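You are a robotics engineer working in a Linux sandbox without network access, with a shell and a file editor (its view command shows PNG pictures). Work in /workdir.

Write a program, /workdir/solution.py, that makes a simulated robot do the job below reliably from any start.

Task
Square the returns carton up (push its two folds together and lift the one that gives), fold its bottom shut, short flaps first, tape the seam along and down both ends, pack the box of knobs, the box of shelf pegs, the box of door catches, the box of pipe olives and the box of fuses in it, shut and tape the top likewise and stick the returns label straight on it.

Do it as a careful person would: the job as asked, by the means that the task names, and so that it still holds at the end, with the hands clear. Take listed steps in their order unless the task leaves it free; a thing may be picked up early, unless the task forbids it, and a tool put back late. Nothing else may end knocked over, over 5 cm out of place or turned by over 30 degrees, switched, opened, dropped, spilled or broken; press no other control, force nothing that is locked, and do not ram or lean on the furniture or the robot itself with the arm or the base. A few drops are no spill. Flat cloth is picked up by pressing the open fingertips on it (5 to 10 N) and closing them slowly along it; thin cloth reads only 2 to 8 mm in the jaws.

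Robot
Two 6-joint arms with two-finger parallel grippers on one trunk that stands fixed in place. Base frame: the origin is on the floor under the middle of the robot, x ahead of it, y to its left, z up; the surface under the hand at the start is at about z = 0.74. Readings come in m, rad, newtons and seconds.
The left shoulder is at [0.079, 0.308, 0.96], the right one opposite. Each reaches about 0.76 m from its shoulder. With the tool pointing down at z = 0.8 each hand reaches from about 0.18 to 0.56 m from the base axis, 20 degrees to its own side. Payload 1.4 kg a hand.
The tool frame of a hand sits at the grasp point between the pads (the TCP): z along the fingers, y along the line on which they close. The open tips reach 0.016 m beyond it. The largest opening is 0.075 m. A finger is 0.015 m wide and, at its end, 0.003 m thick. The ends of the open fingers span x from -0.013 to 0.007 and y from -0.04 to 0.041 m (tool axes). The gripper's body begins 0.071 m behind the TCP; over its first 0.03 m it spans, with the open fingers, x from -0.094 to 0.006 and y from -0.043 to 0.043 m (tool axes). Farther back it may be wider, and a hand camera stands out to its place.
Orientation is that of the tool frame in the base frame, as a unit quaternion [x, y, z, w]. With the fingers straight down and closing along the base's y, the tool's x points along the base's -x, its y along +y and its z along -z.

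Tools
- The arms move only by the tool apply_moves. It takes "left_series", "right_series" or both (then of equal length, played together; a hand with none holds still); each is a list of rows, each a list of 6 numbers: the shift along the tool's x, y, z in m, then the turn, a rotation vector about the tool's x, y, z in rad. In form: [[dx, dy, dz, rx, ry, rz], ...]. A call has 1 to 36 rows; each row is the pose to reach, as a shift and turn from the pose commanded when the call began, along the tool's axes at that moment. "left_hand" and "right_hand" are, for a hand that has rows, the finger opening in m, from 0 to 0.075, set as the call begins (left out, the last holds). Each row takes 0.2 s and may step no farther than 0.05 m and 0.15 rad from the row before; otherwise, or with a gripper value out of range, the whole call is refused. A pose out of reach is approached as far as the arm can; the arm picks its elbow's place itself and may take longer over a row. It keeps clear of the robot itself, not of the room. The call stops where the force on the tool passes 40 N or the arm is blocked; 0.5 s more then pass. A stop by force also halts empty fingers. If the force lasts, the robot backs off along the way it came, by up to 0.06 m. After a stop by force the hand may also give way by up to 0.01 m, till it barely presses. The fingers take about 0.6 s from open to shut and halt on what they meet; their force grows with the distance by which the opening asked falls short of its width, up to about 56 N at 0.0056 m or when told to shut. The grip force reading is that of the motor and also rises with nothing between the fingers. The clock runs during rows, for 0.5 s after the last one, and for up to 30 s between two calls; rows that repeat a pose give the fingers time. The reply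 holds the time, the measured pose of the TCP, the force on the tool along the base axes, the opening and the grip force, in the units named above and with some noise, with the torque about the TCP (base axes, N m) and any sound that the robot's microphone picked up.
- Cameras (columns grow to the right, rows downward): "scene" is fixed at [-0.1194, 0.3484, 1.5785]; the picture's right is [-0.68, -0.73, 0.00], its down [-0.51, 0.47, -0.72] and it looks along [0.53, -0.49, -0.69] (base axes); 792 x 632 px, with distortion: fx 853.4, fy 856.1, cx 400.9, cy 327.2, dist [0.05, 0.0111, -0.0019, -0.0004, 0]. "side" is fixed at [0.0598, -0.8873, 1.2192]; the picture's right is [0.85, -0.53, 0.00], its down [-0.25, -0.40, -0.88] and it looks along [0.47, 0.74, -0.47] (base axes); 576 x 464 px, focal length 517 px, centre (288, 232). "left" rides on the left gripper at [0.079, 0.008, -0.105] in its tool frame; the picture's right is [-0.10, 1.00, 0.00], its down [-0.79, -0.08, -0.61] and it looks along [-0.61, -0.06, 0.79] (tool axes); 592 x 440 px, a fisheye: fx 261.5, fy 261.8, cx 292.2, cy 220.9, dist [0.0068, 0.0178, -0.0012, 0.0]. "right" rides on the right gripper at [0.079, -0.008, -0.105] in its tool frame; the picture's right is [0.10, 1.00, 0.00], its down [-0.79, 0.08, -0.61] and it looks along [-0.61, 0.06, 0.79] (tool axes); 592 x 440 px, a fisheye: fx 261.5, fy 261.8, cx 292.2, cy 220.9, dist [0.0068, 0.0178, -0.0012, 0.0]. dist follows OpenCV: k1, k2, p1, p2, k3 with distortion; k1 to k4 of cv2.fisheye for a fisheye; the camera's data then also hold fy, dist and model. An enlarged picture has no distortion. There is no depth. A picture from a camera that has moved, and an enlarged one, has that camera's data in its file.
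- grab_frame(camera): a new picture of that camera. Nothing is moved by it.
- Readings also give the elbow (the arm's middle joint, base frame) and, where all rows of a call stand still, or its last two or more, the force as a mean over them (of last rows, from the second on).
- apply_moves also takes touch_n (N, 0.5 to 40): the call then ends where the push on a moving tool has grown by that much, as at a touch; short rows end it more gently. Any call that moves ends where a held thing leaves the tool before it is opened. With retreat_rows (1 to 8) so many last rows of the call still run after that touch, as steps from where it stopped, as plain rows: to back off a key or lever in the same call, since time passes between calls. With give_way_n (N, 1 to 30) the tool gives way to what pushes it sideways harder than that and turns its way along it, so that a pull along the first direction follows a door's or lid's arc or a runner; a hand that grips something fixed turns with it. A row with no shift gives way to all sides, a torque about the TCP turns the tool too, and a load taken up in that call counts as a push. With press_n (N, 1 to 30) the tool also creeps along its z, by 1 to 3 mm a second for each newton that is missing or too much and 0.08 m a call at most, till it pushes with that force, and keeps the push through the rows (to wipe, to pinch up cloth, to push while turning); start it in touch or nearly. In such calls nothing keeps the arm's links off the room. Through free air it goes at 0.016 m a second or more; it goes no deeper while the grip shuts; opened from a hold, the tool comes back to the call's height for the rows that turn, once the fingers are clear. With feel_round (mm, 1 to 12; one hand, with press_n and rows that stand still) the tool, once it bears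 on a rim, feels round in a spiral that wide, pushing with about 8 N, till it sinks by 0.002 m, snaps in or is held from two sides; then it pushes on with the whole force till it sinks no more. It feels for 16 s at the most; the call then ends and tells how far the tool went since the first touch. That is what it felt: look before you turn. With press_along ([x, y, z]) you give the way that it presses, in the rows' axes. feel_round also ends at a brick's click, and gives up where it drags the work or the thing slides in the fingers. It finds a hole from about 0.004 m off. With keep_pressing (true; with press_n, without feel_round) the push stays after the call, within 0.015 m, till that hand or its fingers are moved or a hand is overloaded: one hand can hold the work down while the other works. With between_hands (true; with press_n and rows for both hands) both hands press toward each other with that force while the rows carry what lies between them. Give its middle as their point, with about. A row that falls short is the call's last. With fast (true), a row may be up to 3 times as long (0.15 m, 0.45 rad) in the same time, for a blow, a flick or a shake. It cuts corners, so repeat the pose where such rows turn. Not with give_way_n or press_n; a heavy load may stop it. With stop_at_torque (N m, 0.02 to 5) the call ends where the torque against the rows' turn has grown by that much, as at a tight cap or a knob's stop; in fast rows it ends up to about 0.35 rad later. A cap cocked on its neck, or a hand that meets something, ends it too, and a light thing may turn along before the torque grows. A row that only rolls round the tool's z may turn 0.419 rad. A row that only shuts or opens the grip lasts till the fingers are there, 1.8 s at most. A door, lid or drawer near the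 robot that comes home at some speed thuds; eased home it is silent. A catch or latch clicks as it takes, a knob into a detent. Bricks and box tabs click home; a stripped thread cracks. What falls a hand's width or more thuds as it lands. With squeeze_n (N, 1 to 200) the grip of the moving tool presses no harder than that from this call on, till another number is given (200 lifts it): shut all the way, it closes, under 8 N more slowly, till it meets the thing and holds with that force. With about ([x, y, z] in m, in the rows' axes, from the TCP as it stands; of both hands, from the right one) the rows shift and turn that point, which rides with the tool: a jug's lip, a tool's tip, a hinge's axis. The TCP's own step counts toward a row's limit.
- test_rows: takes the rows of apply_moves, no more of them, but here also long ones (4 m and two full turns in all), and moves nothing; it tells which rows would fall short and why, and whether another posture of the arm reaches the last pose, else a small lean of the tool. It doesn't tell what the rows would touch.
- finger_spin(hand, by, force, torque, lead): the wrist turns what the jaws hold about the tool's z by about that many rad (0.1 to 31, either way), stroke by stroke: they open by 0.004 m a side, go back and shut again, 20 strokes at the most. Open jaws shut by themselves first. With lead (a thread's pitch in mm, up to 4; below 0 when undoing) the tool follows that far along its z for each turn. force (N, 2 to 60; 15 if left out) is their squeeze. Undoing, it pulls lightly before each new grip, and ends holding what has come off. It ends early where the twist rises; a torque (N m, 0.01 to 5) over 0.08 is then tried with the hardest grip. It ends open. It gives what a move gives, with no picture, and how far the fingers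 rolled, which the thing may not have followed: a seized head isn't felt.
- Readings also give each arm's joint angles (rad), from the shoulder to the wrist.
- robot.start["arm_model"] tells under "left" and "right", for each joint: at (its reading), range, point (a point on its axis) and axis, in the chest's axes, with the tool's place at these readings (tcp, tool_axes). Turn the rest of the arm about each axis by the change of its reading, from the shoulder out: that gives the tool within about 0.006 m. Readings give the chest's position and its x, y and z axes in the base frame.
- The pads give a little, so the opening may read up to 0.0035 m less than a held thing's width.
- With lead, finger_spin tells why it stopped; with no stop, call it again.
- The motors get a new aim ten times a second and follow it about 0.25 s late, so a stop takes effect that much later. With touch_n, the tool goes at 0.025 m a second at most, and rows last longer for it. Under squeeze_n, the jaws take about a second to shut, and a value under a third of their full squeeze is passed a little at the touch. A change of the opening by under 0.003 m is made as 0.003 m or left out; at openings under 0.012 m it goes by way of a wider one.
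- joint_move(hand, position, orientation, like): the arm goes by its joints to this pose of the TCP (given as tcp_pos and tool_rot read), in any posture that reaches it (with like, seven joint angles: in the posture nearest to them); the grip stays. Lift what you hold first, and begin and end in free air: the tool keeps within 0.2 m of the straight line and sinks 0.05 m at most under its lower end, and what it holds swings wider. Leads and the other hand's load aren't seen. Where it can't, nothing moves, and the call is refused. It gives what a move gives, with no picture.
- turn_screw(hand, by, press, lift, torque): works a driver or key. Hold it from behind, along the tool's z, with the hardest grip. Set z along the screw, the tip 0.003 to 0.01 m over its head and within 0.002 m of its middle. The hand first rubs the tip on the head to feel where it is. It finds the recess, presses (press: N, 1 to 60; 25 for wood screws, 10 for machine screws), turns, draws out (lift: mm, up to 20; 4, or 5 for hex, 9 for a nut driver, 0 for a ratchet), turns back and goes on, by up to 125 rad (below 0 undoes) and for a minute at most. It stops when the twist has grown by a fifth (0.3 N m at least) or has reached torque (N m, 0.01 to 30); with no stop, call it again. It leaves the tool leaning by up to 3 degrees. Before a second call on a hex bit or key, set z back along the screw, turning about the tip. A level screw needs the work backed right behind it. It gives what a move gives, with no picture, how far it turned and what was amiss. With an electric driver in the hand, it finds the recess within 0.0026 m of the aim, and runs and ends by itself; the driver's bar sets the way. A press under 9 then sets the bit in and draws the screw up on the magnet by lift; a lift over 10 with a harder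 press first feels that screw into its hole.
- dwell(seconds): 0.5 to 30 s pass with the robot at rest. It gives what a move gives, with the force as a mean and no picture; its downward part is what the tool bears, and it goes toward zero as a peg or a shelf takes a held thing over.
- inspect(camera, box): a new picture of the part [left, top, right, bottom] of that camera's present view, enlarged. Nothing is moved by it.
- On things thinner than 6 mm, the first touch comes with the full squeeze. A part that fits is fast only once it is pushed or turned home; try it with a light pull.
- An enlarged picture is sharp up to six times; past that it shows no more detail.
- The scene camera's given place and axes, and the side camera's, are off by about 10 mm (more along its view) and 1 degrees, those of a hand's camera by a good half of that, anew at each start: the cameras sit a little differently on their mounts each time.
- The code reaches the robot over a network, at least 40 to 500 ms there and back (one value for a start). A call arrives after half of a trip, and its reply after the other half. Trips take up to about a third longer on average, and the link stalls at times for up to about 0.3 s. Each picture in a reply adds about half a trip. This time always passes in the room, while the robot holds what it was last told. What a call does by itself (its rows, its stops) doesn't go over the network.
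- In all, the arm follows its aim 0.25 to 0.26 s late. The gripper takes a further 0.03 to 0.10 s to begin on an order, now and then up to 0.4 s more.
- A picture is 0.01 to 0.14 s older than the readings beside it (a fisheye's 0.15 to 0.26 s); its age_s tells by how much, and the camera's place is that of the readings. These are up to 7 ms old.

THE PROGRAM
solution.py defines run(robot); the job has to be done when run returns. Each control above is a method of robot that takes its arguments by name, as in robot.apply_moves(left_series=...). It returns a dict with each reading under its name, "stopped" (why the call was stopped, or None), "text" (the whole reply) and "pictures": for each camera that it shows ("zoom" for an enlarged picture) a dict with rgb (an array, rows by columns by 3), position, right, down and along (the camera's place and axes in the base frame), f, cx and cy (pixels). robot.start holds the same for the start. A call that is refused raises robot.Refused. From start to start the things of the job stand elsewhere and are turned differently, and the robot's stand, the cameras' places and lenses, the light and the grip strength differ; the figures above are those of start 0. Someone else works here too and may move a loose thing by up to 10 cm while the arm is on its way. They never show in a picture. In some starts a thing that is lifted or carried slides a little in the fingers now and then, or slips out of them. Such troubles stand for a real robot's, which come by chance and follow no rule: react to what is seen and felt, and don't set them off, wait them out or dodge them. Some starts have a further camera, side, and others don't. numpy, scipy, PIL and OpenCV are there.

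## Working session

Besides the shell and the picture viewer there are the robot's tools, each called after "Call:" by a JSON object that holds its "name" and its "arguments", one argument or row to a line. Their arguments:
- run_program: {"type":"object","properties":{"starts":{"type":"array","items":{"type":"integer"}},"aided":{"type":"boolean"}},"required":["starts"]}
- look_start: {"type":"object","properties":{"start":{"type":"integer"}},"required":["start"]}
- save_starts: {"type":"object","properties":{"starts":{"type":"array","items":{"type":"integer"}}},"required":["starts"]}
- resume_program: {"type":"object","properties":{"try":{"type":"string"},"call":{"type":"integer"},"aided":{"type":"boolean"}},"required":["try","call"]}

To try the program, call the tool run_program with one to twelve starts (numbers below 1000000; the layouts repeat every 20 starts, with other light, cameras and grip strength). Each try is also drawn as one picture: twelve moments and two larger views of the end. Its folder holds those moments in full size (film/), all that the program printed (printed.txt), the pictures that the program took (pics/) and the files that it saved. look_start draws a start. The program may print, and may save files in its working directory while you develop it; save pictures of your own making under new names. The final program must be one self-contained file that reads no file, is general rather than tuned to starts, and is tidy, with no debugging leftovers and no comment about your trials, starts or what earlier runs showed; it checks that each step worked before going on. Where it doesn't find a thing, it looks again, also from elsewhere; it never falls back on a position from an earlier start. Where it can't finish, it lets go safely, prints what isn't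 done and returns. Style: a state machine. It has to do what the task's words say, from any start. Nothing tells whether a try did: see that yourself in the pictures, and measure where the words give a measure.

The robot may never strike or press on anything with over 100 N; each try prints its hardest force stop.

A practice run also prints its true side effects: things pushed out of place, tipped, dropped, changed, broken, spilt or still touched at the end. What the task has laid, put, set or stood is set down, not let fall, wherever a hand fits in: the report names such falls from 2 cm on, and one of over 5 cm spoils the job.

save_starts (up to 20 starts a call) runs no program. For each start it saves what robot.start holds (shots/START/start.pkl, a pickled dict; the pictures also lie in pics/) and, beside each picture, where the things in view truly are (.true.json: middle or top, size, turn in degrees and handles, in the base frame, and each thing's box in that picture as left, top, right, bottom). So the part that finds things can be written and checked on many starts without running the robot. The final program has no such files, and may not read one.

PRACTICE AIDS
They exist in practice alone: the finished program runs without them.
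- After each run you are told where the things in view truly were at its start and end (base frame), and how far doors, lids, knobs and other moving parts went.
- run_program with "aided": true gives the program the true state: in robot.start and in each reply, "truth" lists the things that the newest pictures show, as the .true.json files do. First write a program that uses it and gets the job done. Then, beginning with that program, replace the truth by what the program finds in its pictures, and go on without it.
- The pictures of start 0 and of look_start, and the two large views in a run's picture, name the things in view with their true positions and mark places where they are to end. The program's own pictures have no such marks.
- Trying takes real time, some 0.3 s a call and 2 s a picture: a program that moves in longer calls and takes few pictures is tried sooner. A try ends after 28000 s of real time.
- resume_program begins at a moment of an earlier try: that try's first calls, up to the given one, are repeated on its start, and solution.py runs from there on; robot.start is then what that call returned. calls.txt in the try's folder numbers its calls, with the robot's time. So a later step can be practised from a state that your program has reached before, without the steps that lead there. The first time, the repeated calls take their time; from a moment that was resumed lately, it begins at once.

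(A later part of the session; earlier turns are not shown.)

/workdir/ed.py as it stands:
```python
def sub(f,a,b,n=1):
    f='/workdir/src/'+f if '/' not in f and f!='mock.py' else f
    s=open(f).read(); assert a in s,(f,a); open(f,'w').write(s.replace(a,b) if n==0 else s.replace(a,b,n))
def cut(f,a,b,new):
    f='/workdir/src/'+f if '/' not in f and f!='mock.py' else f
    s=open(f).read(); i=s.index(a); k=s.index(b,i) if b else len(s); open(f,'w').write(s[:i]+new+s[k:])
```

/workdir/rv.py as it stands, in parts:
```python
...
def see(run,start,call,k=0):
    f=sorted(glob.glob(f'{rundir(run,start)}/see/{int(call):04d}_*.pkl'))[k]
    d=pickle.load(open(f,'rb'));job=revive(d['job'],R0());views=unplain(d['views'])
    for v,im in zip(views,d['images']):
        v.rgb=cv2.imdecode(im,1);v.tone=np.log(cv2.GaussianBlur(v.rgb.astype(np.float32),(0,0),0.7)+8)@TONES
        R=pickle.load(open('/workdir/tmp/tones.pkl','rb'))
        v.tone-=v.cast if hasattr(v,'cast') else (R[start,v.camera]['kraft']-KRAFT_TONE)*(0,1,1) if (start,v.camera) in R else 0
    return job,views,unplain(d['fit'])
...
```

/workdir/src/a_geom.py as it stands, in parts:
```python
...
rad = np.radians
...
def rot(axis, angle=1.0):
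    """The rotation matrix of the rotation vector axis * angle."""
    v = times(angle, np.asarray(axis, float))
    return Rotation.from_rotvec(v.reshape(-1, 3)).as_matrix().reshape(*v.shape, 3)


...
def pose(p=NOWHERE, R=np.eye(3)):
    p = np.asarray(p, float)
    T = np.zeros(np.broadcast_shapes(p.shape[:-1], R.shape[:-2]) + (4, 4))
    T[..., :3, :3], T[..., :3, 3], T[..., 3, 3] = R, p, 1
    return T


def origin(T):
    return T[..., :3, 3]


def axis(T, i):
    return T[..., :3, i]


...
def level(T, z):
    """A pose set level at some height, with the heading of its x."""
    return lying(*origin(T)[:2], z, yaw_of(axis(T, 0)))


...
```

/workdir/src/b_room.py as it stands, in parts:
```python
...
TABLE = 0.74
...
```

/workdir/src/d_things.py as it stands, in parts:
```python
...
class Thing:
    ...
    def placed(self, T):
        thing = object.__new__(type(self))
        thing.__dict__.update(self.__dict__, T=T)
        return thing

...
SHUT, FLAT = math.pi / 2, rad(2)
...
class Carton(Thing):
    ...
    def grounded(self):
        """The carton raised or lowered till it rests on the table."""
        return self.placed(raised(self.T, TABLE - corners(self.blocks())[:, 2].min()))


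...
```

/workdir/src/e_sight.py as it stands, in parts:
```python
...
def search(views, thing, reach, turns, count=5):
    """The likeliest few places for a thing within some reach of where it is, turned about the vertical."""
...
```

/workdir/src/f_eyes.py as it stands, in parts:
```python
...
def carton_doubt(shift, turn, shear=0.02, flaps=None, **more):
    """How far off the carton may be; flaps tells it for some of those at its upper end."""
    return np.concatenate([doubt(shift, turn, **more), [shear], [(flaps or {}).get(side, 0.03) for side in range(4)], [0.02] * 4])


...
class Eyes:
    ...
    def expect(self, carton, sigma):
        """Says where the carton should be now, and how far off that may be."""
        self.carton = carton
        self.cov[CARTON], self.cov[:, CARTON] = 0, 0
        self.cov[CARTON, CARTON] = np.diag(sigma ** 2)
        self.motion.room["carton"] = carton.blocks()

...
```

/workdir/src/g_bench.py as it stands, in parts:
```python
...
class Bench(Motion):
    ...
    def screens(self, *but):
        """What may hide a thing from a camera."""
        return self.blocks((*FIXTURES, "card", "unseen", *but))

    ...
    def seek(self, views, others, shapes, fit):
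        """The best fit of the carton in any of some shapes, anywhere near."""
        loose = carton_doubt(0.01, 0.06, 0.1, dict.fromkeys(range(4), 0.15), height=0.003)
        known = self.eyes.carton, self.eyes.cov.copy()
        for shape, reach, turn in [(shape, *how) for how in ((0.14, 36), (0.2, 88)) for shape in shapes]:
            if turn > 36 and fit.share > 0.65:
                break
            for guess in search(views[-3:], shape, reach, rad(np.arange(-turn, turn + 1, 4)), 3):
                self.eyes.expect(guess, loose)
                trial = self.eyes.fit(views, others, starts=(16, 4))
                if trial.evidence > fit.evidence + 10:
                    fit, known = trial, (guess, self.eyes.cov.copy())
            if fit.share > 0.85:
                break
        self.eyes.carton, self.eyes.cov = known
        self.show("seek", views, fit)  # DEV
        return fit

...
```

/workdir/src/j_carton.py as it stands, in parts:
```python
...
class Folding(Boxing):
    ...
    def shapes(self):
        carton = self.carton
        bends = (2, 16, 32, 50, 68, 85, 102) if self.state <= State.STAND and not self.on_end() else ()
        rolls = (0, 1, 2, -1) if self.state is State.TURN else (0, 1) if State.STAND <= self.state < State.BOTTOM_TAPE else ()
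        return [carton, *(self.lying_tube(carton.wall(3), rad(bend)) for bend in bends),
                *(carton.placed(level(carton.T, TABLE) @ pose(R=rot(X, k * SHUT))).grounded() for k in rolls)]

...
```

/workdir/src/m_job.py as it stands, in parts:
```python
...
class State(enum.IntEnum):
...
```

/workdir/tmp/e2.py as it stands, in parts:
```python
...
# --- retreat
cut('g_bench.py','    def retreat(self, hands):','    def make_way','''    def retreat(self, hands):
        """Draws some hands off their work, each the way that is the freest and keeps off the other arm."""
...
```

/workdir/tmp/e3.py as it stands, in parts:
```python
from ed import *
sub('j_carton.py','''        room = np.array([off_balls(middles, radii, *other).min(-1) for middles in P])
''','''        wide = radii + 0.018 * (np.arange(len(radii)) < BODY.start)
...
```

```bash
cd /workdir && ls runs/068_start226/see | grep -E "^04[4-9].*pkl" | head; cat > tmp/tilt.py <<'E'
from rv import *
import time
for call,k in ((445,-1),(453,-1)):
    job,views,fit=see('068',226,call,k)
    job.show=lambda *a:None
    job.motion=job
    print([v.camera for v in views], job.state, origin(job.carton.T).round(3), axis(job.carton.T,2).round(2))
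    others=job.screens("carton")
    f0=job.eyes.fit(views,others)
    t=time.time()
    carton=job.carton
    for rolls in ((0,1,2,-1),(0.8,-0.8,1.2,-1.2)):
        shapes=[carton.placed(level(carton.T, TABLE) @ pose(R=rot(X, k * SHUT))).grounded() for k in rolls]
        for tilt in (0.004,0.1):
            loose = carton_doubt(0.01, 0.06, 0.1, dict.fromkeys(range(4), 0.15), height=0.003 if tilt<0.01 else 0.01,tilt=tilt)
            for roll,shape in zip(rolls,shapes):
                out=[]
                for guess in search(views[-3:], shape, 0.14, rad(np.arange(-36, 37, 4)), 3):
                    job.eyes.expect(guess, loose)
                    tr=job.eyes.fit(views, others, starts=(16, 4))
                    out.append((round(tr.evidence),round(tr.share,2),origin(tr.thing.T).round(3).tolist(),axis(tr.thing.T,2).round(2).tolist()))
                print(call,roll,tilt,max(out),round(time.time()-t))
E
timeout 550 ./py tmp/tilt.py; grep -E "see (watch|seek)" runs/068_start226/trace.txt | tail -8 | cut -c1-260
```

```text
0445_128_watch.pkl
0446_130_seek.pkl
0446_132_unfold.pkl
0453_134_watch.pkl
0454_136_seek.pkl
0454_138_unfold.pkl
0461_140_watch.pkl
0462_142_seek.pkl
0462_144_unfold.pkl
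0469_146_watch.pkl
['scene', 'left', 'right'] 7 [ 0.449 -0.037  0.832] [ 0.99  0.15 -0.  ]
445 0 0.004 (-54, 0.39, [0.454, -0.026, 0.797], [0.0, 0.0, 1.0]) 1
445 1 0.004 (-33, 0.42, [0.46, -0.001, 0.827], [-1.0, 0.0, -0.0]) 3
445 2 0.004 (-11, 0.45, [0.437, 0.001, 0.876], [0.0, 0.0, -1.0]) 4
445 -1 0.004 (-8, 0.45, [0.436, -0.02, 0.831], [0.99, 0.13, 0.0]) 5
445 0 0.1 (-48, 0.4, [0.454, -0.026, 0.801], [0.01, 0.01, 1.0]) 7
445 1 0.1 (4, 0.45, [0.48, -0.016, 0.83], [-0.97, 0.24, -0.03]) 8
445 2 0.1 (1, 0.45, [0.438, -0.004, 0.872], [0.16, -0.1, -0.98]) 10
445 -1 0.1 (-11, 0.44, [0.426, -0.023, 0.832], [1.0, 0.04, -0.07]) 11
445 0.8 0.004 (300, 0.85, [0.493, -0.029, 0.839], [-0.94, -0.12, 0.3]) 12
445 -0.8 0.004 (-66, 0.38, [0.435, -0.016, 0.839], [0.84, -0.44, 0.31]) 14
445 1.2 0.004 (-51, 0.43, [0.517, -0.049, 0.855], [-0.81, 0.5, -0.31]) 15
445 -1.2 0.004 (282, 0.82, [0.414, -0.044, 0.864], [0.94, 0.12, -0.31]) 16
445 0.8 0.1 (301, 0.85, [0.494, -0.029, 0.839], [-0.95, -0.13, 0.3]) 18
445 -0.8 0.1 (-22, 0.47, [0.438, -0.02, 0.838], [0.85, -0.45, 0.26]) 19
445 1.2 0.1 (-21, 0.46, [0.519, -0.047, 0.848], [-0.84, 0.48, -0.27]) 20
445 -1.2 0.1 (269, 0.84, [0.413, -0.041, 0.865], [0.95, 0.13, -0.29]) 22
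['scene', 'left', 'right'] 7 [ 0.449 -0.037  0.832] [ 0.99  0.15 -0.  ]
453 0 0.004 (-50, 0.36, [0.465, -0.023, 0.794], [0.0, 0.0, 1.0]) 1
453 1 0.004 (21, 0.51, [0.486, -0.013, 0.828], [-0.98, 0.21, 0.0]) 2
453 2 0.004 (1, 0.47, [0.436, 0.002, 0.871], [0.0, -0.0, -1.0]) 4
453 -1 0.004 (17, 0.46, [0.405, 0.024, 0.83], [0.97, -0.25, 0.0]) 5
453 0 0.1 (33, 0.5, [0.463, -0.025, 0.79], [0.13, 0.06, 0.99]) 6
453 1 0.1 (9, 0.47, [0.481, -0.012, 0.827], [-0.96, 0.26, -0.08]) 8
453 2 0.1 (4, 0.45, [0.436, -0.002, 0.874], [0.0, -0.05, -1.0]) 9
453 -1 0.1 (17, 0.47, [0.405, 0.018, 0.83], [0.97, -0.25, 0.02]) 10
453 0.8 0.004 (328, 0.89, [0.494, -0.03, 0.839], [-0.94, -0.12, 0.3]) 12
453 -0.8 0.004 (-50, 0.41, [0.448, -0.023, 0.839], [0.81, -0.51, 0.31]) 13
453 1.2 0.004 (-30, 0.43, [0.509, -0.049, 0.858], [-0.84, 0.45, -0.31]) 14
453 -1.2 0.004 (280, 0.85, [0.415, -0.039, 0.863], [0.94, 0.12, -0.31]) 15
453 0.8 0.1 (325, 0.88, [0.494, -0.032, 0.84], [-0.95, -0.12, 0.29]) 16
453 -0.8 0.1 (-21, 0.43, [0.443, -0.023, 0.838], [0.83, -0.48, 0.28]) 18
453 1.2 0.1 (-6, 0.48, [0.512, -0.054, 0.855], [-0.82, 0.49, -0.31]) 19
453 -1.2 0.1 (298, 0.86, [0.414, -0.041, 0.864], [0.95, 0.12, -0.3]) 20
  see watch [445] sc+le+ri share 0.42 m 0.42 n 425 0.46/0.33/0.46 p [ 0.44  -0.032  0.837] wall [ 0.44  -0.029  0.923] yaw -82.4 up -0.00 corner 88 flaps [6, 12, 112, 17] TRUE [0.52, -0.025, 0.923] yaw -83.0 tilt 163 lw=89 lbf=90 rw=89 fbf=90 rbf=94
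  see seek [446] sc+le+ri share 0.42 m 0.42 n 425 0.46/0.33/0.46 p [ 0.44  -0.032  0.837] wall [ 0.44  -0.029  0.923] yaw -82.4 up -0.00 corner 88 flaps [6, 12, 112, 17] TRUE [0.52, -0.025, 0.923] yaw -83.0 tilt 163 lw=89 lbf=90 rw=89 fbf=90 rbf=94
  see watch [453] sc+le+ri share 0.47 m 0.47 n 373 0.47/0.44/0.51 p [ 0.435 -0.03   0.838] wall [ 0.435 -0.027  0.925] yaw -82.3 up -0.00 corner 88 flaps [-1, -1, 112, 14] TRUE [0.52, -0.025, 0.923] yaw -83.0 tilt 163 lw=89 rw=89 lbf=90 rbf=94
  see seek [454] sc+le+ri share 0.47 m 0.47 n 373 0.47/0.44/0.51 p [ 0.435 -0.03   0.838] wall [ 0.435 -0.027  0.925] yaw -82.3 up -0.00 corner 88 flaps [-1, -1, 112, 14] TRUE [0.52, -0.025, 0.923] yaw -83.0 tilt 163 lw=89 rw=89 lbf=90 rbf=94
  see watch [461] sc+le+ri share 0.44 m 0.44 n 399 0.47/0.33/0.51 p [ 0.436 -0.027  0.833] wall [ 0.435 -0.02   0.92 ] yaw -83.3 up -0.01 corner 85 flaps [-2, 4, 111, 12] TRUE [0.52, -0.025, 0.923] yaw -83.0 tilt 163 lw=89 lbf=90 fbf=90 rw=89
  see seek [462] sc+le+ri share 0.44 m 0.44 n 399 0.47/0.33/0.51 p [ 0.436 -0.027  0.833] wall [ 0.435 -0.02   0.92 ] yaw -83.3 up -0.01 corner 85 flaps [-2, 4, 111, 12] TRUE [0.52, -0.025, 0.923] yaw -83.0 tilt 163 lw=89 lbf=90 fbf=90 rw=89
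  see watch [469] sc+le+ri share 0.44 m 0.44 n 370 0.49/0.30/0.48 p [ 0.439 -0.023  0.835] wall [ 0.438 -0.018  0.922] yaw -82.9 up 0.01 corner 87 flaps [0, -2, 112, 16] TRUE [0.52, -0.025, 0.923] yaw -83.0 tilt 163 lw=89 rw=89 lbf=90 rbf=94
  see seek [470] sc+le+ri share 0.44 m 0.44 n 370 0.49/0.30/0.48 p [ 0.439 -0.023  0.835] wall [ 0.438 -0.018  0.922] yaw -82.9 up 0.01 corner 87 flaps [0, -2, 112, 16] TRUE [0.52, -0.025, 0.923] yaw -83.0 tilt 163 lw=89 rw=89 lbf=90 rbf=94
```

```bash
cd /workdir && ./py - <<'E'
from ed import *
sub('j_carton.py','rolls = (0, 1, 2, -1) if self.state is State.TURN else (0, 1) if State.STAND <= self.state < State.BOTTOM_TAPE else ()',
 'rolls = (0, 1) if State.STAND <= self.state < State.BOTTOM_TAPE else ()\n        rolls = (0, 1, 2, -1, 0.8, -0.8) if self.state is State.TURN else rolls')
sub('g_bench.py','''        loose = carton_doubt(0.01, 0.06, 0.1, dict.fromkeys(range(4), 0.15), height=0.003)
''','')
sub('g_bench.py','''            for guess in search(views[-3:], shape''','''            tilt = 0.08 if np.abs(Z @ shape.T[:3, :3]).max() < 0.99 else 0.004
            loose = carton_doubt(0.01, 0.06, 0.1, dict.fromkeys(range(4), 0.15), height=0.003 + 0.1 * tilt, tilt=tilt)
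            for guess in search(views[-3:], shape''')
E
cat src/k_tape.py
```

```text
# ----------------------------------------------------------------------------
# Taping. The right hand draws the gun over the carton from its +x end to its -x end, the handle leading,
# while the left hand holds the flaps and the carton down.
# ----------------------------------------------------------------------------
AT_END, ON_TOP, DOWN_THE_END = END + ROLLER, LID + ROLLER, LID - 0.052
HOLDING, STEADYING, BRACED = vec(2, 0, -15), vec(0, -2.5, -13), vec(-2, -1.5, -14)


def handle_grip(place, lean, side, cant=0.0):
    """The tool in the gun's frame, leaning toward the roller and canted round the handle.
    Its camera is on the roller's side, or (-1) on the other."""
    R = rot(X, cant) @ axes(vec(np.sin(lean), 0, -np.cos(lean)), x=times(side, X))
    return pose(vec(place, HANDLE[1], 0.008 * np.abs(cant) - 0.002), R)


HANDLE_OPENING = 0.054
WORKING_GRIP = handle_grip(-0.19, rad(22), 1)


def gun_at(carton, x, z, tilt):
    """The gun with its roller at a place in the plane of the seam, its handle raised by some angle (degrees)."""
    ahead = vec(np.cos(rad(tilt)), 0, -np.sin(rad(tilt)))
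    side = vec(np.sin(rad(tilt)), 0, np.cos(rad(tilt)))
    return carton.T @ pose(vec(x, 0, z), columns(ahead, side, np.cross(ahead, side)))


def gun_way(first, last):
    """Places, tilts and pushes of the gun: up the first end, along the top, over the edge, down the other end,
    the cut, and away."""
    x = vec(AT_END, AT_END, 0.075, 0, ROLLER - END, -END, -AT_END - 0.012, -AT_END, -AT_END, -AT_END - 0.03)
    z = vec(DOWN_THE_END, LID, *[ON_TOP] * 3, ON_TOP + 0.008, ON_TOP, *[DOWN_THE_END] * 3)
    tilt = vec(first, first, first - 20, (first + last) / 2 - 10, last + 10, last, last, last, 60, 55)
    return x, z, tilt, vec((-6, -6, 0, 0, 0, 0, 0, 6, 5, 0), 0, (0, 0, -7, -7, -7, 0, 0, 0, 0, 0))


class Taping(Folding):
    def rate_handle(self, poses):
        """How well the right hand can come down on the lying gun in each of some poses."""
        return self.rate("right", chained(over(poses, 0.07), poses), HANDLE_OPENING, ("table", GUN), gripped=self.room["table"])

    def shift_gun(self, places, worth):
        """Takes the gun to the best of some places, or part of the way there: close over the table, or,
        if only a canted hand reaches it, along the table in a grip too light to roll it."""
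        def way(place, share):
            return between(gun.T @ pose(HANDLE), place @ pose(HANDLE), share) @ pose(-HANDLE)

        gun, arm, shares, stages = self.things[GUN], self.arms["right"], vec(1, 0.65, 0.35), vec(0.25, 0.5, 0.75)
        keep = np.argsort(-worth)[:150]
        places, worth = way(places[keep, None], shares).reshape(-1, 4, 4), (worth[keep, None] - 0.1 * (1 - shares)).ravel()
        room = self.room_at(gun, way(places[:, None], np.append(stages, 1)).reshape(-1, 4, 4), [GUN]).reshape(-1, 4).min(1)
        free = room > min(self.room_at(gun, gun.T[None], [GUN])[0] - 0.004, 0.004)
        places, worth = places[free], worth[free]
        place, lean, side, cant = choices((-0.195, -0.235, -0.275), rad([-34, -22, -10, 0, 10, 22, 34, 46]), (1, -1),
                                          rad([0, -12, -28, -42, -54, 12, 28, 42]))
        grips = handle_grip(place, lean, side, cant)
        picks = self.rate_handle(gun.T @ grips)
        picks[gaps_of(arm.balls(arm.linkage.inverse(gun.T @ grips[:, 0])[0], 0.02), [], gripped=gun.bounds()) < -0.008] = -1
        ease = 1.5 * np.minimum(picks, 0.016) + (0.2 * place - 0.04 * np.abs(cant) - 0.015 * np.abs(lean))[:, 0] + self.whim(len(picks))
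        plans = [(-1,)]
        for i in [i for i in np.argsort(-ease) if picks[i] > 0.003 and len(places)]:
            room = np.minimum(self.rate_handle(places[:, None] @ grips[i]),
                              self.rate("right", way(places[:, None], stages) @ grips[i], 0.02, ("table", GUN)))
            score = np.where(room > 0.003, ease[i] + np.minimum(room, 0.014) + worth + 1, -1)
            if score.max() > 0:
                plans.append((score.max(), i, np.argmax(score)))
            if len(plans) > 10:
                break
        _, i, k = plans[best(np.array([plan[0] for plan in plans]), "shift the gun")]
        note("  gun to", origin(places[k]).round(3), deg(yaw_of(axis(places[k], 0))).round(), worth[k].round(3), picks[i].round(3), place[i], deg(lean[i]), side[i], deg(cant[i]))  # DEV
        dragged = abs(cant[i, 0]) > rad(20)
        self.grasp("right", GUN, grips[i, 0], HANDLE_OPENING, squeeze=18 if dragged else None)
        gun = self.things[GUN]
        poses = way(places[k], np.linspace(0, 1, 9)) @ grips[i, 0]
        if dragged:
            arm.weight = 0.0
            self.move({"right": Path(poses, 2 * unit(origin(poses[-1]) - origin(poses[0])), NOWHERE)}, speed=0.06, turn=0.35, hold=1)
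        else:
            self.move({"right": raised(poses, 0.012)}, speed=0.08, turn=0.5, hold=1)
        self.leave("right", places[k], HANDLE_OPENING)

    def gun_places(self, reach, turns):
        """Free places for the gun round the one where it was found, and how far they are from that."""
        line = np.linspace(-reach, reach, 15 if reach > 0.03 else 5)
        dx, dy, turn = choices(line, line, turns)
        middle = self.taken_from.get(GUN, self.things[GUN].T) @ pose(GUN_MIDDLE)
        places = (shifted(middle, vec(dx, dy, 0)) @ pose(R=rot(Z, turn)) @ pose(-GUN_MIDDLE))[:, 0]
        zone = [block(site, LENGTH + 0.3, WIDTH + 0.15, 0.3) for site in (self.bottom_site, self.top_site) if reach > 0.03]
        free = self.room_at(self.things[GUN], places, [GUN], zone) > 0.015
        return places[free], (np.hypot(dx, dy) + 0.08 * np.abs(turn))[free, 0]

    def resting_places(self):
        """Places where the gun can be taken and laid down in the working grip."""
        places, far = self.gun_places(0.22, rad(np.arange(0, 101, 10)))
        room = self.rate_handle(places[:, None] @ WORKING_GRIP)
        return places[room > 0.008], (np.minimum(room, 0.018) - 0.1 * far)[room > 0.008]

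    def take_gun(self):
        for _ in range(4):
            if self.rate_handle(self.things[GUN].T @ WORKING_GRIP[None, None])[0] < 0.004:
                self.shift_gun(*self.resting_places())
        self.pick("right", GUN, WORKING_GRIP, HANDLE_OPENING)

    def lay_gun(self):
        places, worth = self.resting_places()
        self.put("right", places[best(worth + 1, "lay the gun down")], HANDLE_OPENING)

    def stow_gun(self):
        """Puts the gun back as it was found."""
        for _ in range(5):
            distance, angle = gap(self.things[GUN].T @ pose(GUN_MIDDLE), self.taken_from[GUN] @ pose(GUN_MIDDLE))
            if distance < 0.026 and angle < rad(14):
                return
            places, far = self.gun_places(0.014, rad([-8, -4, 0, 4, 8]))
            self.shift_gun(places, -0.6 * far)
        raise Trouble("the gun isn't back in its place")

    def plan_taping(self, carton):
        """The gun's tilts at the two ends, and the left hand's holds: across the seam, beside it, and behind the gun.
        The last has to be near the middle, or the gun would spin the carton round it."""
        shut, right, left = carton.folded(range(4), SHUT), self.arms["right"], self.arms["left"]
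        balls = Gun().balls()
        held = np.column_stack([at(inv(WORKING_GRIP), balls[:, :3]), balls[:, 3]])
        first, last = choices((95, 100, 105, 110), (20, 25, 30, 35))
        x, z, tilt, push = gun_way(first[:, 0], last[:, 0])
        poses = gun_at(carton, x, z, tilt) @ WORKING_GRIP
        wrench = Path(poses, np.tile(along(carton.T, push), (len(poses), 1)), origin(inv(WORKING_GRIP))).wrench.reshape(len(poses), -1, 6)
        room = self.rate("right", poses, 0.02, ["carton", GUN], touched=shut.blocks(), held=held, wrench=wrench)
        k = int(np.argmax(np.minimum(room, 0.015) - 0.0002 * (np.abs(first - 105) + np.abs(last - 30))[:, 0]))
        postures = right.bearing(poses[k], wrench[k])
        (middles, radii), (commanded, _) = (right.linkage.balls(Q, 0.02, held) for Q in postures)

        def hold(poses, width, force, stages, cost, **exempt):
            """The robot keeps the arms apart as they are commanded, which is well ahead of where they press."""
            other = middles[stages].reshape(-1, 3), np.tile(radii, len(middles[stages]))
            wrench = np.append(along(carton.T, force), NOWHERE)
            room = np.minimum(self.rate("left", chained(raised(poses, 0.073), poses), width, ["carton", GUN], other=other, **exempt),
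                              self.rate("left", poses, width, list(self.room), wrench=wrench))
            told = left.bearing(poses[:, 0], wrench)[1]
            strain = left.strain(poses[:, 0], told)
            room, fine = np.minimum(room, 0.1 - 0.095 * strain), room > -0.01
            told_other = commanded[stages, :FINGERS.stop].reshape(-1, 3), np.tile(radii[:FINGERS.stop], len(middles[stages]))
            for Q in (told[fine], left.linkage.inverse(raised(poses[fine, 0], 0.035))[0]):
                P, sizes = left.balls(Q)
                room[fine] = np.minimum(room[fine], off_balls(P[:, :BODY.start], sizes[:BODY.start], *told_other) - 0.023)
            i = int(np.argmax(2 * np.minimum(room, 0.016) - 0.014 * strain - cost[:, 0] + self.whim(len(cost))))
            return room[i], inv(carton.T) @ poses[i, 0]

        x, lean, tip, turn, face = choices((-0.01, -0.03, -0.05, -0.07), rad(np.arange(0, 46, 5)), rad([-8, 0, 8]), rad([-15, 0, 15]), (0, math.pi))
        across = hold(carton.T @ tip_at(vec(x, 0, LID), rot(X, tip) @ aimed(turn, lean, face)), OPEN, 1.2 * HOLDING, slice(3),
                      0.05 * np.abs(x + 0.03) + 0.02 * np.abs(tip) + 0.015 * np.abs(turn), gripped=shut.blocks())
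        x, yaw, lean, roll = choices((-0.1, -0.08, -0.06, -0.04, -0.02), rad(np.arange(-130, -19, 10)),
                                     rad(np.arange(30, 73, 7)), rad(np.arange(-180, 180, 30)))
        beside = hold(tip_at(at(carton.T, vec(x, 0.064, LID)), aimed(yaw, lean, roll)), 0, STEADYING, slice(2, 7),
                      0.1 * np.abs(x + 0.04), touched=shut.blocks())
        x, y, yaw, lean, roll = choices((-0.07, -0.05, -0.03), (0.012, 0.03, 0.048), rad(np.arange(-140, -59, 10)),
                                        rad(np.arange(35, 71, 7)), rad(np.arange(-180, 180, 30)))
        behind = hold(tip_at(at(carton.T, vec(x, y, LID)), aimed(yaw, lean, roll)), 0, BRACED, slice(6, None),
                      0.15 * np.abs(x + 0.03) + 0.4 * y, touched=shut.blocks())
        rooms, holds = zip(across, beside, behind)
        note("  taping", first[k], last[k], room[k].round(3), *(f"| {r:.3f} {at(T, TIP)[:2].round(3)} {axis(T, 2).round(2)}" for r, T in zip(rooms, holds)))  # DEV
        return min(room[k], *rooms), (first[k, 0], last[k, 0]), holds

    def set_for_taping(self):
        """Where the arms have little room for taping the carton, draws it to a place at the site where they have more."""
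        self.watch()
        for _ in range(2):
            room = self.plan_taping(self.carton)[0]
            if room > (0.01, 0.005)[self.tries[self.state] % 2] and gap(self.carton.T, self.set_at(self.site).T)[0] < 0.05:
                return
            goals = [self.set_at(nudged(self.site, vec(x, -0.004, 0, 0, 0, rad(turn))))
                     for x, turn in ((0.004, 1), (0.014, 4), (-0.01, -1), (0.025, 6))]
            rooms = np.array([self.plan_taping(goal)[0] for goal in goals]) - 0.001 * np.arange(len(goals))
            if rooms.max() < min(room + 0.003, 0.01):
                return
            self.draw_to(goals[np.argmax(rooms)])

    def hold_flaps(self, hold):
        """Presses both long flaps down with the open left hand, then narrows it to the seam."""
        self.travel({"left": raised(self.carton.T @ hold, 0.072)}, {"left": OPEN}, margin=0.015)
        self.confirm_carton(["left"])
        T, push = self.carton.T @ hold, along(self.carton.T, HOLDING)
        self.move({"left": raised(T, 0.066)})
        self.settle("left")
        self.move({"left": Path(raised(T, vec(0.045, 0.02, 0)), times(vec(0.13, 0.67, 1.2), push))}, speed=0.06)
        if self.off_course("left")[2] > 0.018:
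            raise Trouble("the flaps haven't gone down")
        self.eyes.expect(self.carton.folded(range(4), SHUT), carton_doubt(0.006, 0.04, 0.03, dict.fromkeys(LONG, 0.05)))
        self.watch(["left"])
        aside = abs(at(inv(self.carton.T) @ self.arms["left"].now, TIP)[1])
        note("  hold aside", round(aside, 4))  # DEV
        if aside > 0.016:
            raise Trouble("the left hand has slid off the seam")
        self.move({"left": Path(T, push)}, grip={"left": 0.028 + 1.6 * aside}, hold=3)
        self.eyes.expect(self.carton.folded(range(4), SHUT), carton_doubt(0.004, 0.03, 0.02))

    def gauge_gun(self):
        """Looks at the gun in the hand, for where its roller is."""
        name, grip, width = self.holding["right"]
        tool = self.arms["right"].now
        gun = HeldGun(tool, grip)
        views = self.views(corners(gun.bounds()))
        for view in views:
            view.screen = view.screen[:-len(self.arms["right"].held)]
        fit = self.eyes.refine(gun, views, vec(0.003, 0.001, 0.003, 0.01, 0.05, 0.01), self.screens(), starts=(30, 4, 1))
        self.show("gauge", views, fit)  # DEV
        note("  roller in hand off by", (1000 * at(inv(gun.T), origin(fit.thing.T))).round(1))  # DEV
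        if fit.share < 0.25:
            raise Slipped("the gun has slipped in the hand")
        if fit.share > 0.4:
            self.holding["right"] = name, inv(fit.thing.T) @ tool, width

    def roller(self):
        """Where the gun's roller is, in the carton's frame."""
        p = origin(inv(self.carton.T) @ self.arms["right"].now @ inv(self.holding["right"][1]))
        note("    roller", (1000 * p).round(), self.heard.count("rip"), "snap" in self.heard)  # DEV
        return p

    def draw(self, x, z, tilt, push=NOWHERE, speed=0.04, lead=NOWHERE, brace=None, hold=0):
        """Takes the roller through some places with some push, and has the left hand change its own to brace."""
        grip = self.holding["right"][1]
        poses = shifted(gun_at(self.carton, np.atleast_1d(x), z, np.asarray(tilt, float)) @ grip, along(self.carton.T, lead))
        paths = {"right": Path(poses, along(self.carton.T, push), origin(inv(grip)))}
        if brace is not None:
            paths["left"] = Path(self.arms["left"].goal, along(self.carton.T, brace))
        self.move(paths, speed, 0.45, hold=hold)
        self.check_hold("right")

    def roll_end(self, end, start, stop, tilt, brace):
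        """Rolls up or down an end of the carton; again, if the roller slips over the edge or too little tape
        is heard to come off. Gives the roller's distance along the carton."""
        for attempt, force in enumerate((6, 6.5, 7)):
            self.heard = []
            self.draw(end * (AT_END + 0.012), start, tilt, speed=0.06)
            self.settle("right")
            self.draw(end * (AT_END - 0.006), start, tilt)
            x, lead = self.roller()[0], NOWHERE
            for share in (0.5, 1):
                self.draw(x, start, tilt, -end * share * force * X, 0.08, lead, brace)
                there = self.roller()
                lead = -min(2 * max(there[2] - start, 0), 0.025) * Z
                if abs(there[0] - x) > 0.02:
                    start -= 0.005 * (start > stop)
                    break
            else:
                self.draw(x, stop, tilt, -end * force * X, lead=lead * (start < stop), hold=1)
                there = self.roller()
                if abs(there[0] - x) < 0.02 and (self.heard.count("rip") >= 2 or attempt):
                    return x
            clear = there[2] + 0.012 * (there[2] > LID)
            self.draw(vec(there[0], end * (AT_END + 0.012)), clear, tilt, speed=0.08)
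            self.eyes.loosen(carton_doubt(0.005, 0.05))
            self.watch(["left"])
        raise Trouble("the roller doesn't stay on the carton's end")

    def roll_top(self, start, places, z, tilts, lead=NOWHERE):
        """Presses the roller on the seam, rolls it from place to place, steering by where it has got to,
        and eases it off."""
        self.draw(start, z, np.interp(start, *tilts), vec(-1, 0, -8), 0.08, lead * Y, hold=1)
        for x in places:
            self.draw(x, z, np.interp(x, *tilts), -7.5 * Z, 0.05, lead)
            there = self.roller()
            lead = np.clip(lead + (vec(x, 0, 0) - there) * (0.8, 0.6, 0), -0.02, 0.02)
            if abs(there[0] - x) > 0.045 or abs(there[1]) > 0.03 or there[2] < z - 0.025:
                raise Trouble("the roller has left the seam")
        self.draw(there[0], z, np.interp(x, *tilts), speed=0.08)
        return lead

    def start_strip(self, first, on_top):
        """Tapes up the first end and over the edge. Gives the roller's height on the top, and its lead there."""
        self.gauge_gun()
        self.watch()
        x = self.roll_end(1, DOWN_THE_END, LID - 0.012, first, HOLDING + 0.5 * X)
        self.draw(x, self.roller()[2], first, speed=0.08, brace=HOLDING - X)
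        self.heard = []
        self.draw(vec(x + 0.004, x, END - 0.012), vec(LID, LID + 0.026, LID + 0.022), first - vec(0, 5, 10), speed=0.06)
        self.settle("right")
        self.draw(END - 0.012, ON_TOP - 0.006, first - 10)
        z = min(self.roller()[2], ON_TOP - 0.002)
        lead = self.roll_top(END - 0.012, (0.085, 0.062), z, on_top)
        if "rip" not in self.heard:
            raise Trouble("no tape comes off on the seam")
        return z, lead

    def tape(self):
        """One strip: up the first end, along the seam, down the other end, and the cut."""
        self.set_for_taping()
        self.take_gun()
        score, (first, last), (across, beside, behind) = self.plan_taping(self.carton)
        best(np.array([score + 0.006]), "tape the carton where it stands")
        xs, zs, tilts, _ = gun_way(first, last)
        self.approach("right", gun_at(self.carton, xs[:3] + vec(0.035, 0, 0), zs[:3], tilts[:3]) @ WORKING_GRIP, margin=0.018)
        self.check_hold("right")
        unheld, on_top = self.carton, (xs[4:0:-1], tilts[4:0:-1])
        try:
            self.hold_flaps(across)
            z, lead = self.start_strip(first, on_top)
        except Trouble:
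            self.eyes.expect(unheld.placed(self.carton.T), carton_doubt(0.004, 0.03))
            raise
        self.shift_hold(beside)
        self.roll_top(self.roller()[0] + 0.005, (0.025, -0.015, -0.055, -0.085, -0.1, xs[4]), z, on_top, lead)
        self.draw(xs[5:7], z + vec(0.008, 0), last, speed=0.06)
        self.shift_hold(behind)
        x = self.roll_end(-1, z - 0.023, DOWN_THE_END, last, BRACED)
        self.cut(x)
        self.taped = self.state
        self.draw(x - vec(0, 0.03), DOWN_THE_END, 55, speed=0.08, brace=STEADYING)
        self.lift_left()
        self.travel({"left": PARKED["left"]})
        self.draw(x - 0.035, LID + 0.04, 55, speed=0.12)
        self.lay_gun()

    def lift_left(self):
        T = self.arms["left"].now
        self.move({"left": chained(T, raised(T, 0.055))}, speed=0.12)

    def shift_hold(self, hold):
        """Takes the left hand off the carton and presses it down elsewhere with a fingertip."""
        self.lift_left()
        self.travel({"left": raised(self.carton.T @ hold, 0.035)}, {"left": 0}, margin=0.012)
        self.eyes.loosen(carton_doubt(0.004, 0.04, flaps=dict.fromkeys(LONG, 0.06)))
        self.watch(["left"])
        T = self.carton.T @ hold
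        self.move({"left": Path(chained(raised(T, 0.02), T, T), times(vec(0, 0, 1), along(self.carton.T, STEADYING)))}, speed=0.08)

    def cut(self, x):
        """Tilts the gun against the end till its blade is heard to part the tape."""
        self.heard = []
        for tilt, force in ((45, 4), (56, 5), (66, 6), (75, 6)):
            there = self.roller()[0]
            if "snap" in self.heard:
                return
            if there > x + 0.03:
                raise Trouble("the roller has slipped off the carton's end")
            self.draw(there, DOWN_THE_END, tilt, force * X, speed=0.05)

    def taped_share(self, line, hand, normal):
        """How much of a line on the carton shows tape: it has another colour than the card beside it, or a glare."""
        P = at(self.carton.T, line[:, None, None] + times([(-0.01, -0.014, -0.037, -0.046), (0.01, 0.014, 0.037, 0.046)], Y) + 0.002 * normal)
        self.face(hand, P[::4, 0, 0], along(self.carton.T, normal), 0.7)
        view = self.eyes.take(hand)
        tones, seen = view.sample(P, self.carton.blocks())
        more = tones[:, :, :2].mean(2) - tones[:, :, 2:].mean(2)
        more[..., 0] = 0.5 * np.maximum(more[..., 0], 0)
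        seen = seen.all(2)
        shown = (norm(more) * seen).sum(1) > 0.06 * seen.sum(1)
        note("  tape", "".join("?" if not s.any() else str(int(np.clip(30 * m[s].mean(), 0, 9))) for m, s in zip(norm(more), seen)))  # DEV
        im = view.rgb.copy(); [cv2.circle(im, tuple(p.round().astype(int).tolist()), 1, (0, 255, 0), -1) for p in view.project(P[::3]).reshape(-1, 2)]; cv2.imwrite(f"see/{self.calls():04d}_tape.jpg", im[:, :, ::-1])  # DEV
        return shown[seen.any(1)].mean() if seen.any() else 0.0

    def check_tape(self):
        self.stand_back()
        self.eyes.loosen(carton_doubt(0.006, 0.05, flaps=dict.fromkeys(LONG, 0.04)))
        self.watch()
        if self.least(LONG) < 70:
            return False
        self.eyes.carton = self.carton.folded(range(4), SHUT)
        down = LID - np.arange(0.006, 0.034, 0.003)
        return (self.taped_share(vec(np.arange(0.006 - END, END - 0.005, 0.004), 0, LID), "right", Z) > 0.92
                and self.taped_share(vec(END, 0, down), "right", X) > 0.75
                and self.taped_share(vec(-END, 0, down), "left", -X) > 0.75)
```

```bash
cd /workdir && grep -n -E "!!!|=== |  tape " runs/068_start224/trace.txt | sed -n '/TOP_LONG/,$p' | cut -c1-170; grep -n "left the tool" runs/06[2358]_start*/trace.txt | grep -v TROUBLE | sed 's/runs.//; s/.trace.txt//' | cut -c1-230
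```

```text
605:=== TOP_LONG call 649 t=830.8 real 2206
647:=== TOP_TAPE call 694 t=887.1 real 2379
663:!!! TROUBLE TOP_TAPE stopped in row 5 (right hand): the held thing left the tool
669:=== TOP_TAPE call 721 t=917.4 real 2441
672:=== TOP_TAPE call 726 t=921.7 real 2451
697:!!! TROUBLE TOP_TAPE stopped in row 4 (right hand): the held thing left the tool
703:=== TOP_TAPE call 763 t=958.5 real 2530
706:=== TOP_TAPE call 768 t=962.5 real 2547
720:!!! TROUBLE TOP_TAPE stopped in row 4 (right hand): the held thing left the tool
726:=== TOP_TAPE call 793 t=987.6 real 2623
729:=== TOP_TAPE call 798 t=991.6 real 2636
822:!!! TROUBLE TOP_TAPE left hand out of reach, approached as far as the arm can
835:=== TOP_TAPE call 906 t=1126.7 real 3101
838:=== TOP_TAPE call 911 t=1131.0 real 3115
938:  tape 999999999999999999999999999999999999999999999999999999999999
940:  tape 9999999999
942:  tape 9999999999
943:=== STOW call 1014 t=1261.2 real 3531
960:=== PEEL call 1031 t=1279.1 real 3570
973:=== LAY call 1043 t=1296.2 real 3615
988:=== PRESS call 1061 t=1321.5 real 3725
998:=== DONE call 1073 t=1333.8 real 3758
062_start100:547:    [502] t=695.4 r p=[462,-146,797] e=[6,4,7] a=2 F=[1,1,0] w=18 | stopped: stopped in row 12 (right hand): the held thing left the tool; the commanded pose is now the measured one
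062_start131:247:    [260] t=319.3 r p=[272,-602,809] e=[0,0,0] a=0 F=[-1,0,0] w=0 | stopped: stopped in row 1 (right hand): the held thing left the tool; the commanded pose is now the measured one
063_start141:852:    [797] t=1205.9 r p=[501,-781,803] e=[23,-16,19] a=5 F=[0,0,-1] w=22/60 | stopped: stopped in row 6 (right hand): the held thing left the tool; the commanded pose is now the measured one
063_start152:269:    [261] t=394.8 r p=[519,-782,806] e=[89,-86,21] a=4 F=[0,0,0] w=22/59 | stopped: stopped in row 6 (right hand): the held thing left the tool; the commanded pose is now the measured one
063_start155:223:    [214] t=291.6 r p=[588,-345,1080] e=[4,3,29] a=5 F=[1,-1,0] w=0 | stopped: stopped in row 7 (right hand): the held thing left the tool; the commanded pose is now the measured one
063_start169:392:    [401] t=569.6 r p=[517,-541,1069] e=[0,0,0] a=0 F=[-2,1,0] w=0 | stopped: stopped in row 19 (right hand): the held thing left the tool; the commanded pose is now the measured one | heard: thud
065_start181:414:    [391] t=541.6 r p=[511,-645,893] e=[0,0,0] a=0 q=0.76/0.81 F=[1,-2,1] w=0 | stopped: stopped in row 5 (right hand): the held thing left the tool; the commanded pose is now the measured one
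065_start193:334:    [305] t=437.0 r p=[484,-699,985] e=[3,-43,169] a=24 q=0.80/0.86 F=[0,0,1] w=0 | stopped: stopped in row 9 (right hand): the held thing left the tool; the commanded pose is now the measured one | heard: thud
068_start224:662:    [712] t=910.1 r p=[410,-742,897] e=[0,0,0] a=0 F=[0,0,0] w=0 | stopped: stopped in row 5 (right hand): the held thing left the tool; the commanded pose is now the measured one
068_start224:696:    [754] t=951.6 r p=[432,-692,841] e=[11,-3,24] a=4 F=[1,-2,1] w=0 | stopped: stopped in row 4 (right hand): the held thing left the tool; the commanded pose is now the measured one
068_start224:719:    [784] t=980.3 r p=[422,-707,840] e=[9,-2,24] a=3 q=0.69/0.70 F=[2,-2,0] w=0 | stopped: stopped in row 4 (right hand): the held thing left the tool; the commanded pose is now the measured one
```

```bash
cd /workdir && sed -n '647,722p' runs/068_start224/trace.txt | cut -c1-190 | grep -v "see \(watch\|unfold\)"; echo; grep -n -B14 -m1 "roller in hand" runs/068_start224/trace.txt | cut -c1-190
```

```text
=== TOP_TAPE call 694 t=887.1 real 2379
  taping [105] [30] 0.019 | 0.029 [-0.07 -0.  ] [ 0.42 -0.   -0.91] | 0.019 [-0.08   0.064] [ 0.78 -0.54 -0.31] | 0.011 [-0.07  0.03] [ 0.77 -0.54 -0.34]
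    [699] t=894.3 r p=[468,-447,939] e=[0,0,0] a=0 F=[-1,2,-1] w=54
    [701] t=898.1 r p=[413,-714,837] e=[0,0,2] a=1 F=[-2,4,0] w=54
  see confirm tape gun [703] sc+ri share 0.95 m 0.95 n 101 0.95 p [ 0.472 -0.688  0.769] yaw 13.0 TRUE [0.478, -0.681, 0.769] 13.0 0
    [704] t=899.5 r p=[416,-713,807] e=[-3,0,1] a=0 F=[0,0,1] w=54
    [705] t=900.5 r p=[420,-712,804] e=[2,1,-2] a=0 F=[-1,3,1] w=54
    [706] t=901.8 r p=[427,-707,766] e=[1,3,-1] a=0 F=[-2,3,1] w=54
    [707] t=902.8 r p=[426,-709,765] e=[-1,2,-2] a=1 F=[-1,4,1] w=54
    [708] t=903.8 r p=[427,-712,766] e=[1,-1,-1] a=0 F=[1,0,0] w=54
    [709] t=905.5 r p=[428,-712,767] e=[1,-2,0] a=0 F=[0,0,1] w=22/53
    [710] t=906.7 r p=[419,-709,808] e=[2,4,-8] a=1 F=[-1,2,-5] w=22/53
  taping [105] [30] 0.018 | 0.029 [-0.07 -0.  ] [ 0.42 -0.   -0.91] | 0.018 [-0.1    0.064] [ 0.78 -0.54 -0.31] | 0.004 [-0.07  0.03] [ 0.73 -0.51 -0.45]
  plan tape the carton where it stands: 0.0097 (1 of 1)
    [712] t=910.1 r p=[410,-742,897] e=[0,0,0] a=0 F=[0,0,0] w=0 | stopped: stopped in row 5 (right hand): the held thing left the tool; the commanded pose is now the measured one
!!! TROUBLE TOP_TAPE stopped in row 5 (right hand): the held thing left the tool
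    [715] t=912.6 l p=[368,55,1047] e=[0,0,0] a=0 F=[1,1,0] w=0 r p=[441,-721,915] e=[8,0,11] a=3 F=[-1,2,-1] w=0
    [716] t=913.8 l p=[368,55,1047] e=[0,0,0] a=0 F=[0,-1,0] w=0
    [717] t=915.6 r p=[441,-722,916] e=[8,-1,12] a=3 F=[0,1,-1] w=0
    [719] t=917.4 r p=[446,-664,887] e=[0,-1,1] a=1 F=[-3,3,-1] w=0
  see find tape gun [721] sc+ri share 0.75 m 0.70 n 73 0.75 p [ 0.457 -0.725  0.769] yaw 18.0 TRUE [0.459, -0.718, 0.769] 16.0 0
=== TOP_TAPE call 721 t=917.4 real 2441
    [723] t=921.7 l p=[407,7,996] e=[-1,1,0] a=0 F=[1,0,1] w=0 r p=[448,-218,964] e=[-1,-1,-1] a=1 F=[2,-1,1] w=0
=== TOP_TAPE call 726 t=921.7 real 2451
  taping [105] [30] 0.019 | 0.017 [-0.05 -0.  ] [ 0.5  -0.   -0.87] | 0.015 [-0.08   0.064] [ 0.78 -0.55 -0.31] | 0.011 [-0.07  0.03] [ 0.73 -0.51 -0.45]
  plan shift the gun: 0.9990 (10 of 11)
  gun to [ 0.612 -0.622  0.769] 27.0 0.007 0.019 [-0.195] [0.] [1] [-12.]
    [731] t=928.8 r p=[406,-742,839] e=[2,-3,2] a=1 F=[-2,4,0] w=54
  see confirm tape gun [733] sc+ri share 0.83 m 0.83 n 103 0.83 p [ 0.455 -0.726  0.769] yaw 15.7 TRUE [0.459, -0.718, 0.769] 16.0 0
    [734] t=930.3 r p=[404,-744,811] e=[1,-1,3] a=0 F=[1,-2,1] w=54
    [735] t=931.3 r p=[403,-743,805] e=[0,1,-3] a=0 F=[1,0,1] w=54
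    [736] t=932.4 r p=[402,-743,804] e=[-1,1,-4] a=0 F=[1,-1,0] w=54
    [737] t=933.6 r p=[404,-751,767] e=[-1,1,-2] a=0 F=[-2,2,1] w=54
    [738] t=934.6 r p=[405,-752,767] e=[0,0,-1] a=0 F=[-1,2,0] w=54
    [739] t=936.0 r p=[405,-751,775] e=[0,1,6] a=1 F=[-2,1,2] w=22/54
    [740] t=938.3 r p=[422,-683,778] e=[-1,-3,-3] a=1 F=[2,-3,-4] w=22/53
    [741] t=939.3 r p=[427,-682,777] e=[5,-2,11] a=2 F=[0,0,0] w=22/53
    [742] t=940.5 r p=[424,-680,768] e=[1,0,3] a=1 F=[1,0,1] w=54
    [743] t=942.2 r p=[413,-663,827] e=[-3,4,-10] a=2 F=[-1,0,0] w=54
  see confirm tape gun [745] sc+ri share 0.82 m 0.82 n 104 0.82 p [ 0.471 -0.65   0.769] yaw 25.5 TRUE [0.474, -0.646, 0.769] 25.0 0
    [747] t=944.4 r p=[419,-688,838] e=[0,0,3] a=0 F=[-2,3,0] w=54
  see confirm tape gun [749] sc+ri share 0.97 m 0.97 n 106 0.97 p [ 0.469 -0.653  0.769] yaw 25.2 TRUE [0.474, -0.646, 0.769] 25.0 0
    [750] t=945.8 r p=[422,-689,808] e=[0,-1,2] a=0 F=[0,0,2] w=54
    [751] t=946.9 r p=[422,-688,805] e=[0,0,-1] a=0 F=[0,1,1] w=54
    [752] t=948.1 r p=[430,-684,768] e=[1,0,1] a=0 F=[2,-2,0] w=54
    [753] t=949.7 r p=[430,-684,766] e=[1,1,-1] a=0 F=[-1,-1,3] w=22/53
    [754] t=951.6 r p=[432,-692,841] e=[11,-3,24] a=4 F=[1,-2,1] w=0 | stopped: stopped in row 4 (right hand): the held thing left the tool; the commanded pose is now the measured one
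!!! TROUBLE TOP_TAPE stopped in row 4 (right hand): the held thing left the tool
    [757] t=954.0 l p=[407,7,994] e=[0,0,0] a=0 F=[0,0,-1] w=0 r p=[442,-690,854] e=[9,1,13] a=3 F=[3,-4,0] w=0
    [758] t=955.3 l p=[407,7,994] e=[0,0,0] a=0 F=[0,0,0] w=0
    [759] t=957.1 r p=[442,-690,854] e=[9,1,14] a=3 F=[2,-2,1] w=0
    [761] t=958.5 r p=[449,-650,874] e=[-2,4,-8] a=1 F=[1,-1,-1] w=0
  see find tape gun [763] sc+ri share 0.93 m 0.93 n 74 0.93 p [ 0.462 -0.664  0.769] yaw 29.2 TRUE [0.464, -0.659, 0.769] 27.0 0
=== TOP_TAPE call 763 t=958.5 real 2530
    [765] t=962.5 l p=[329,31,1049] e=[1,0,-1] a=0 F=[0,-1,0] w=0 r p=[445,-216,962] e=[-4,0,-2] a=1 F=[-1,0,0] w=0
=== TOP_TAPE call 768 t=962.5 real 2547
  taping [105] [30] 0.019 | 0.029 [-0.07 -0.  ] [ 0.42 -0.   -0.91] | 0.018 [-0.08   0.064] [ 0.74 -0.52 -0.42] | 0.011 [-0.07  0.03] [ 0.77 -0.54 -0.34]
    [773] t=968.8 r p=[413,-708,838] e=[1,-3,2] a=1 q=0.54/0.58 F=[2,-2,-1] w=54
  see confirm tape gun [775] sc+ri share 0.97 m 0.97 n 101 0.97 p [ 0.46  -0.667  0.769] yaw 27.6 TRUE [0.464, -0.659, 0.769] 27.0 0
    [776] t=970.3 r p=[412,-704,800] e=[-2,-1,-6] a=1 q=0.73/0.75 F=[2,-5,-1] w=54
    [777] t=971.3 r p=[414,-703,803] e=[-1,1,-3] a=1 q=0.75/0.75 F=[1,-2,-1] w=54
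    [778] t=972.3 r p=[417,-704,810] e=[2,-1,4] a=1 q=0.73/0.73 F=[-1,1,-1] w=54
    [779] t=973.4 r p=[416,-703,807] e=[1,0,1] a=0 q=0.75/0.75 F=[-1,2,0] w=54
    [780] t=974.7 r p=[422,-703,774] e=[1,-3,7] a=1 q=0.79/0.80 F=[3,-3,0] w=54
    [781] t=975.9 r p=[421,-698,765] e=[-1,2,-2] a=0 q=0.80/0.80 F=[0,0,0] w=54
    [782] t=977.0 r p=[423,-702,769] e=[1,-2,2] a=0 q=0.78/0.78 F=[-2,3,1] w=54
    [783] t=978.6 r p=[422,-701,768] e=[1,-1,1] a=0 q=0.78/0.78 F=[-1,0,1] w=22/53
    [784] t=980.3 r p=[422,-707,840] e=[9,-2,24] a=3 q=0.69/0.70 F=[2,-2,0] w=0 | stopped: stopped in row 4 (right hand): the held thing left the tool; the commanded pose is now the measured
!!! TROUBLE TOP_TAPE stopped in row 4 (right hand): the held thing left the tool
    [787] t=982.9 l p=[327,31,1049] e=[0,0,0] a=0 F=[0,0,0] w=0 r p=[432,-705,857] e=[8,1,17] a=4 q=0.68/0.67 F=[2,-2,-1] w=0
    [788] t=984.1 l p=[327,31,1049] e=[0,0,0] a=0 F=[0,-1,1] w=0

264-    [291] t=364.9 r p=[437,-704,809] e=[2,2,-7] a=1 F=[2,-2,-5] w=22/53
265-  taping [105] [35] 0.017 | 0.022 [-0.07  0.  ] [ 0.5   0.   -0.87] | 0.016 [-0.04   0.064] [ 0.72 -0.56 -0.42] | 0.015 [-0.07   0.048] [ 0.5  -0.8  -0.34]
266-  plan tape the carton where it stands: 0.0213 (1 of 1)
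267-    [293] t=371.4 r p=[565,-447,1008] e=[0,0,0] a=0 F=[0,0,-5] w=22/53
268-    [295] t=373.4 r p=[579,-368,1045] e=[1,-2,-7] a=1 F=[4,-2,-4] w=22/53
269-    [297] t=375.8 l p=[373,-106,1016] e=[0,1,0] a=0 F=[-1,3,-2] w=75
270-  see watch [299] sc+le share 0.96 m 0.96 n 480 0.94/0.98 p [ 0.421 -0.168  0.877] wall [ 0.351 -0.219  0.877] yaw -52.1 up 1.00 corner 89 flaps [89, 51, 88, 49] TRUE [0.359, -0.216, 0.8
271-    [300] t=377.3 l p=[371,-105,1002] e=[-2,1,-8] a=1 F=[2,-3,2] w=75
272-    [301] t=378.3 l p=[374,-105,1010] e=[1,1,1] a=0 F=[0,1,-1] w=75
273-    [302] t=381.7 l p=[371,-106,945] e=[-2,0,2] a=1 F=[-1,1,18] w=74
274-  see watch [304] sc+le share 0.98 m 0.98 n 357 1.00/0.96 p [ 0.42  -0.168  0.878] wall [ 0.351 -0.22   0.878] yaw -52.2 up 1.00 corner 89 flaps [90, 89, 90, 89] TRUE [0.359, -0.216, 0.8
275-  hold aside 0.001
276-    [305] t=383.8 l p=[371,-106,946] e=[-3,0,3] a=1 F=[0,-1,14] w=31
277-  see gauge [308] sc+le+ri share 0.85 m 0.70 n 157 0.92/0.80 p [ 0.573 -0.368  0.99 ] yaw 132.0
278:  roller in hand off by [3.7 1.5 4.2]
```

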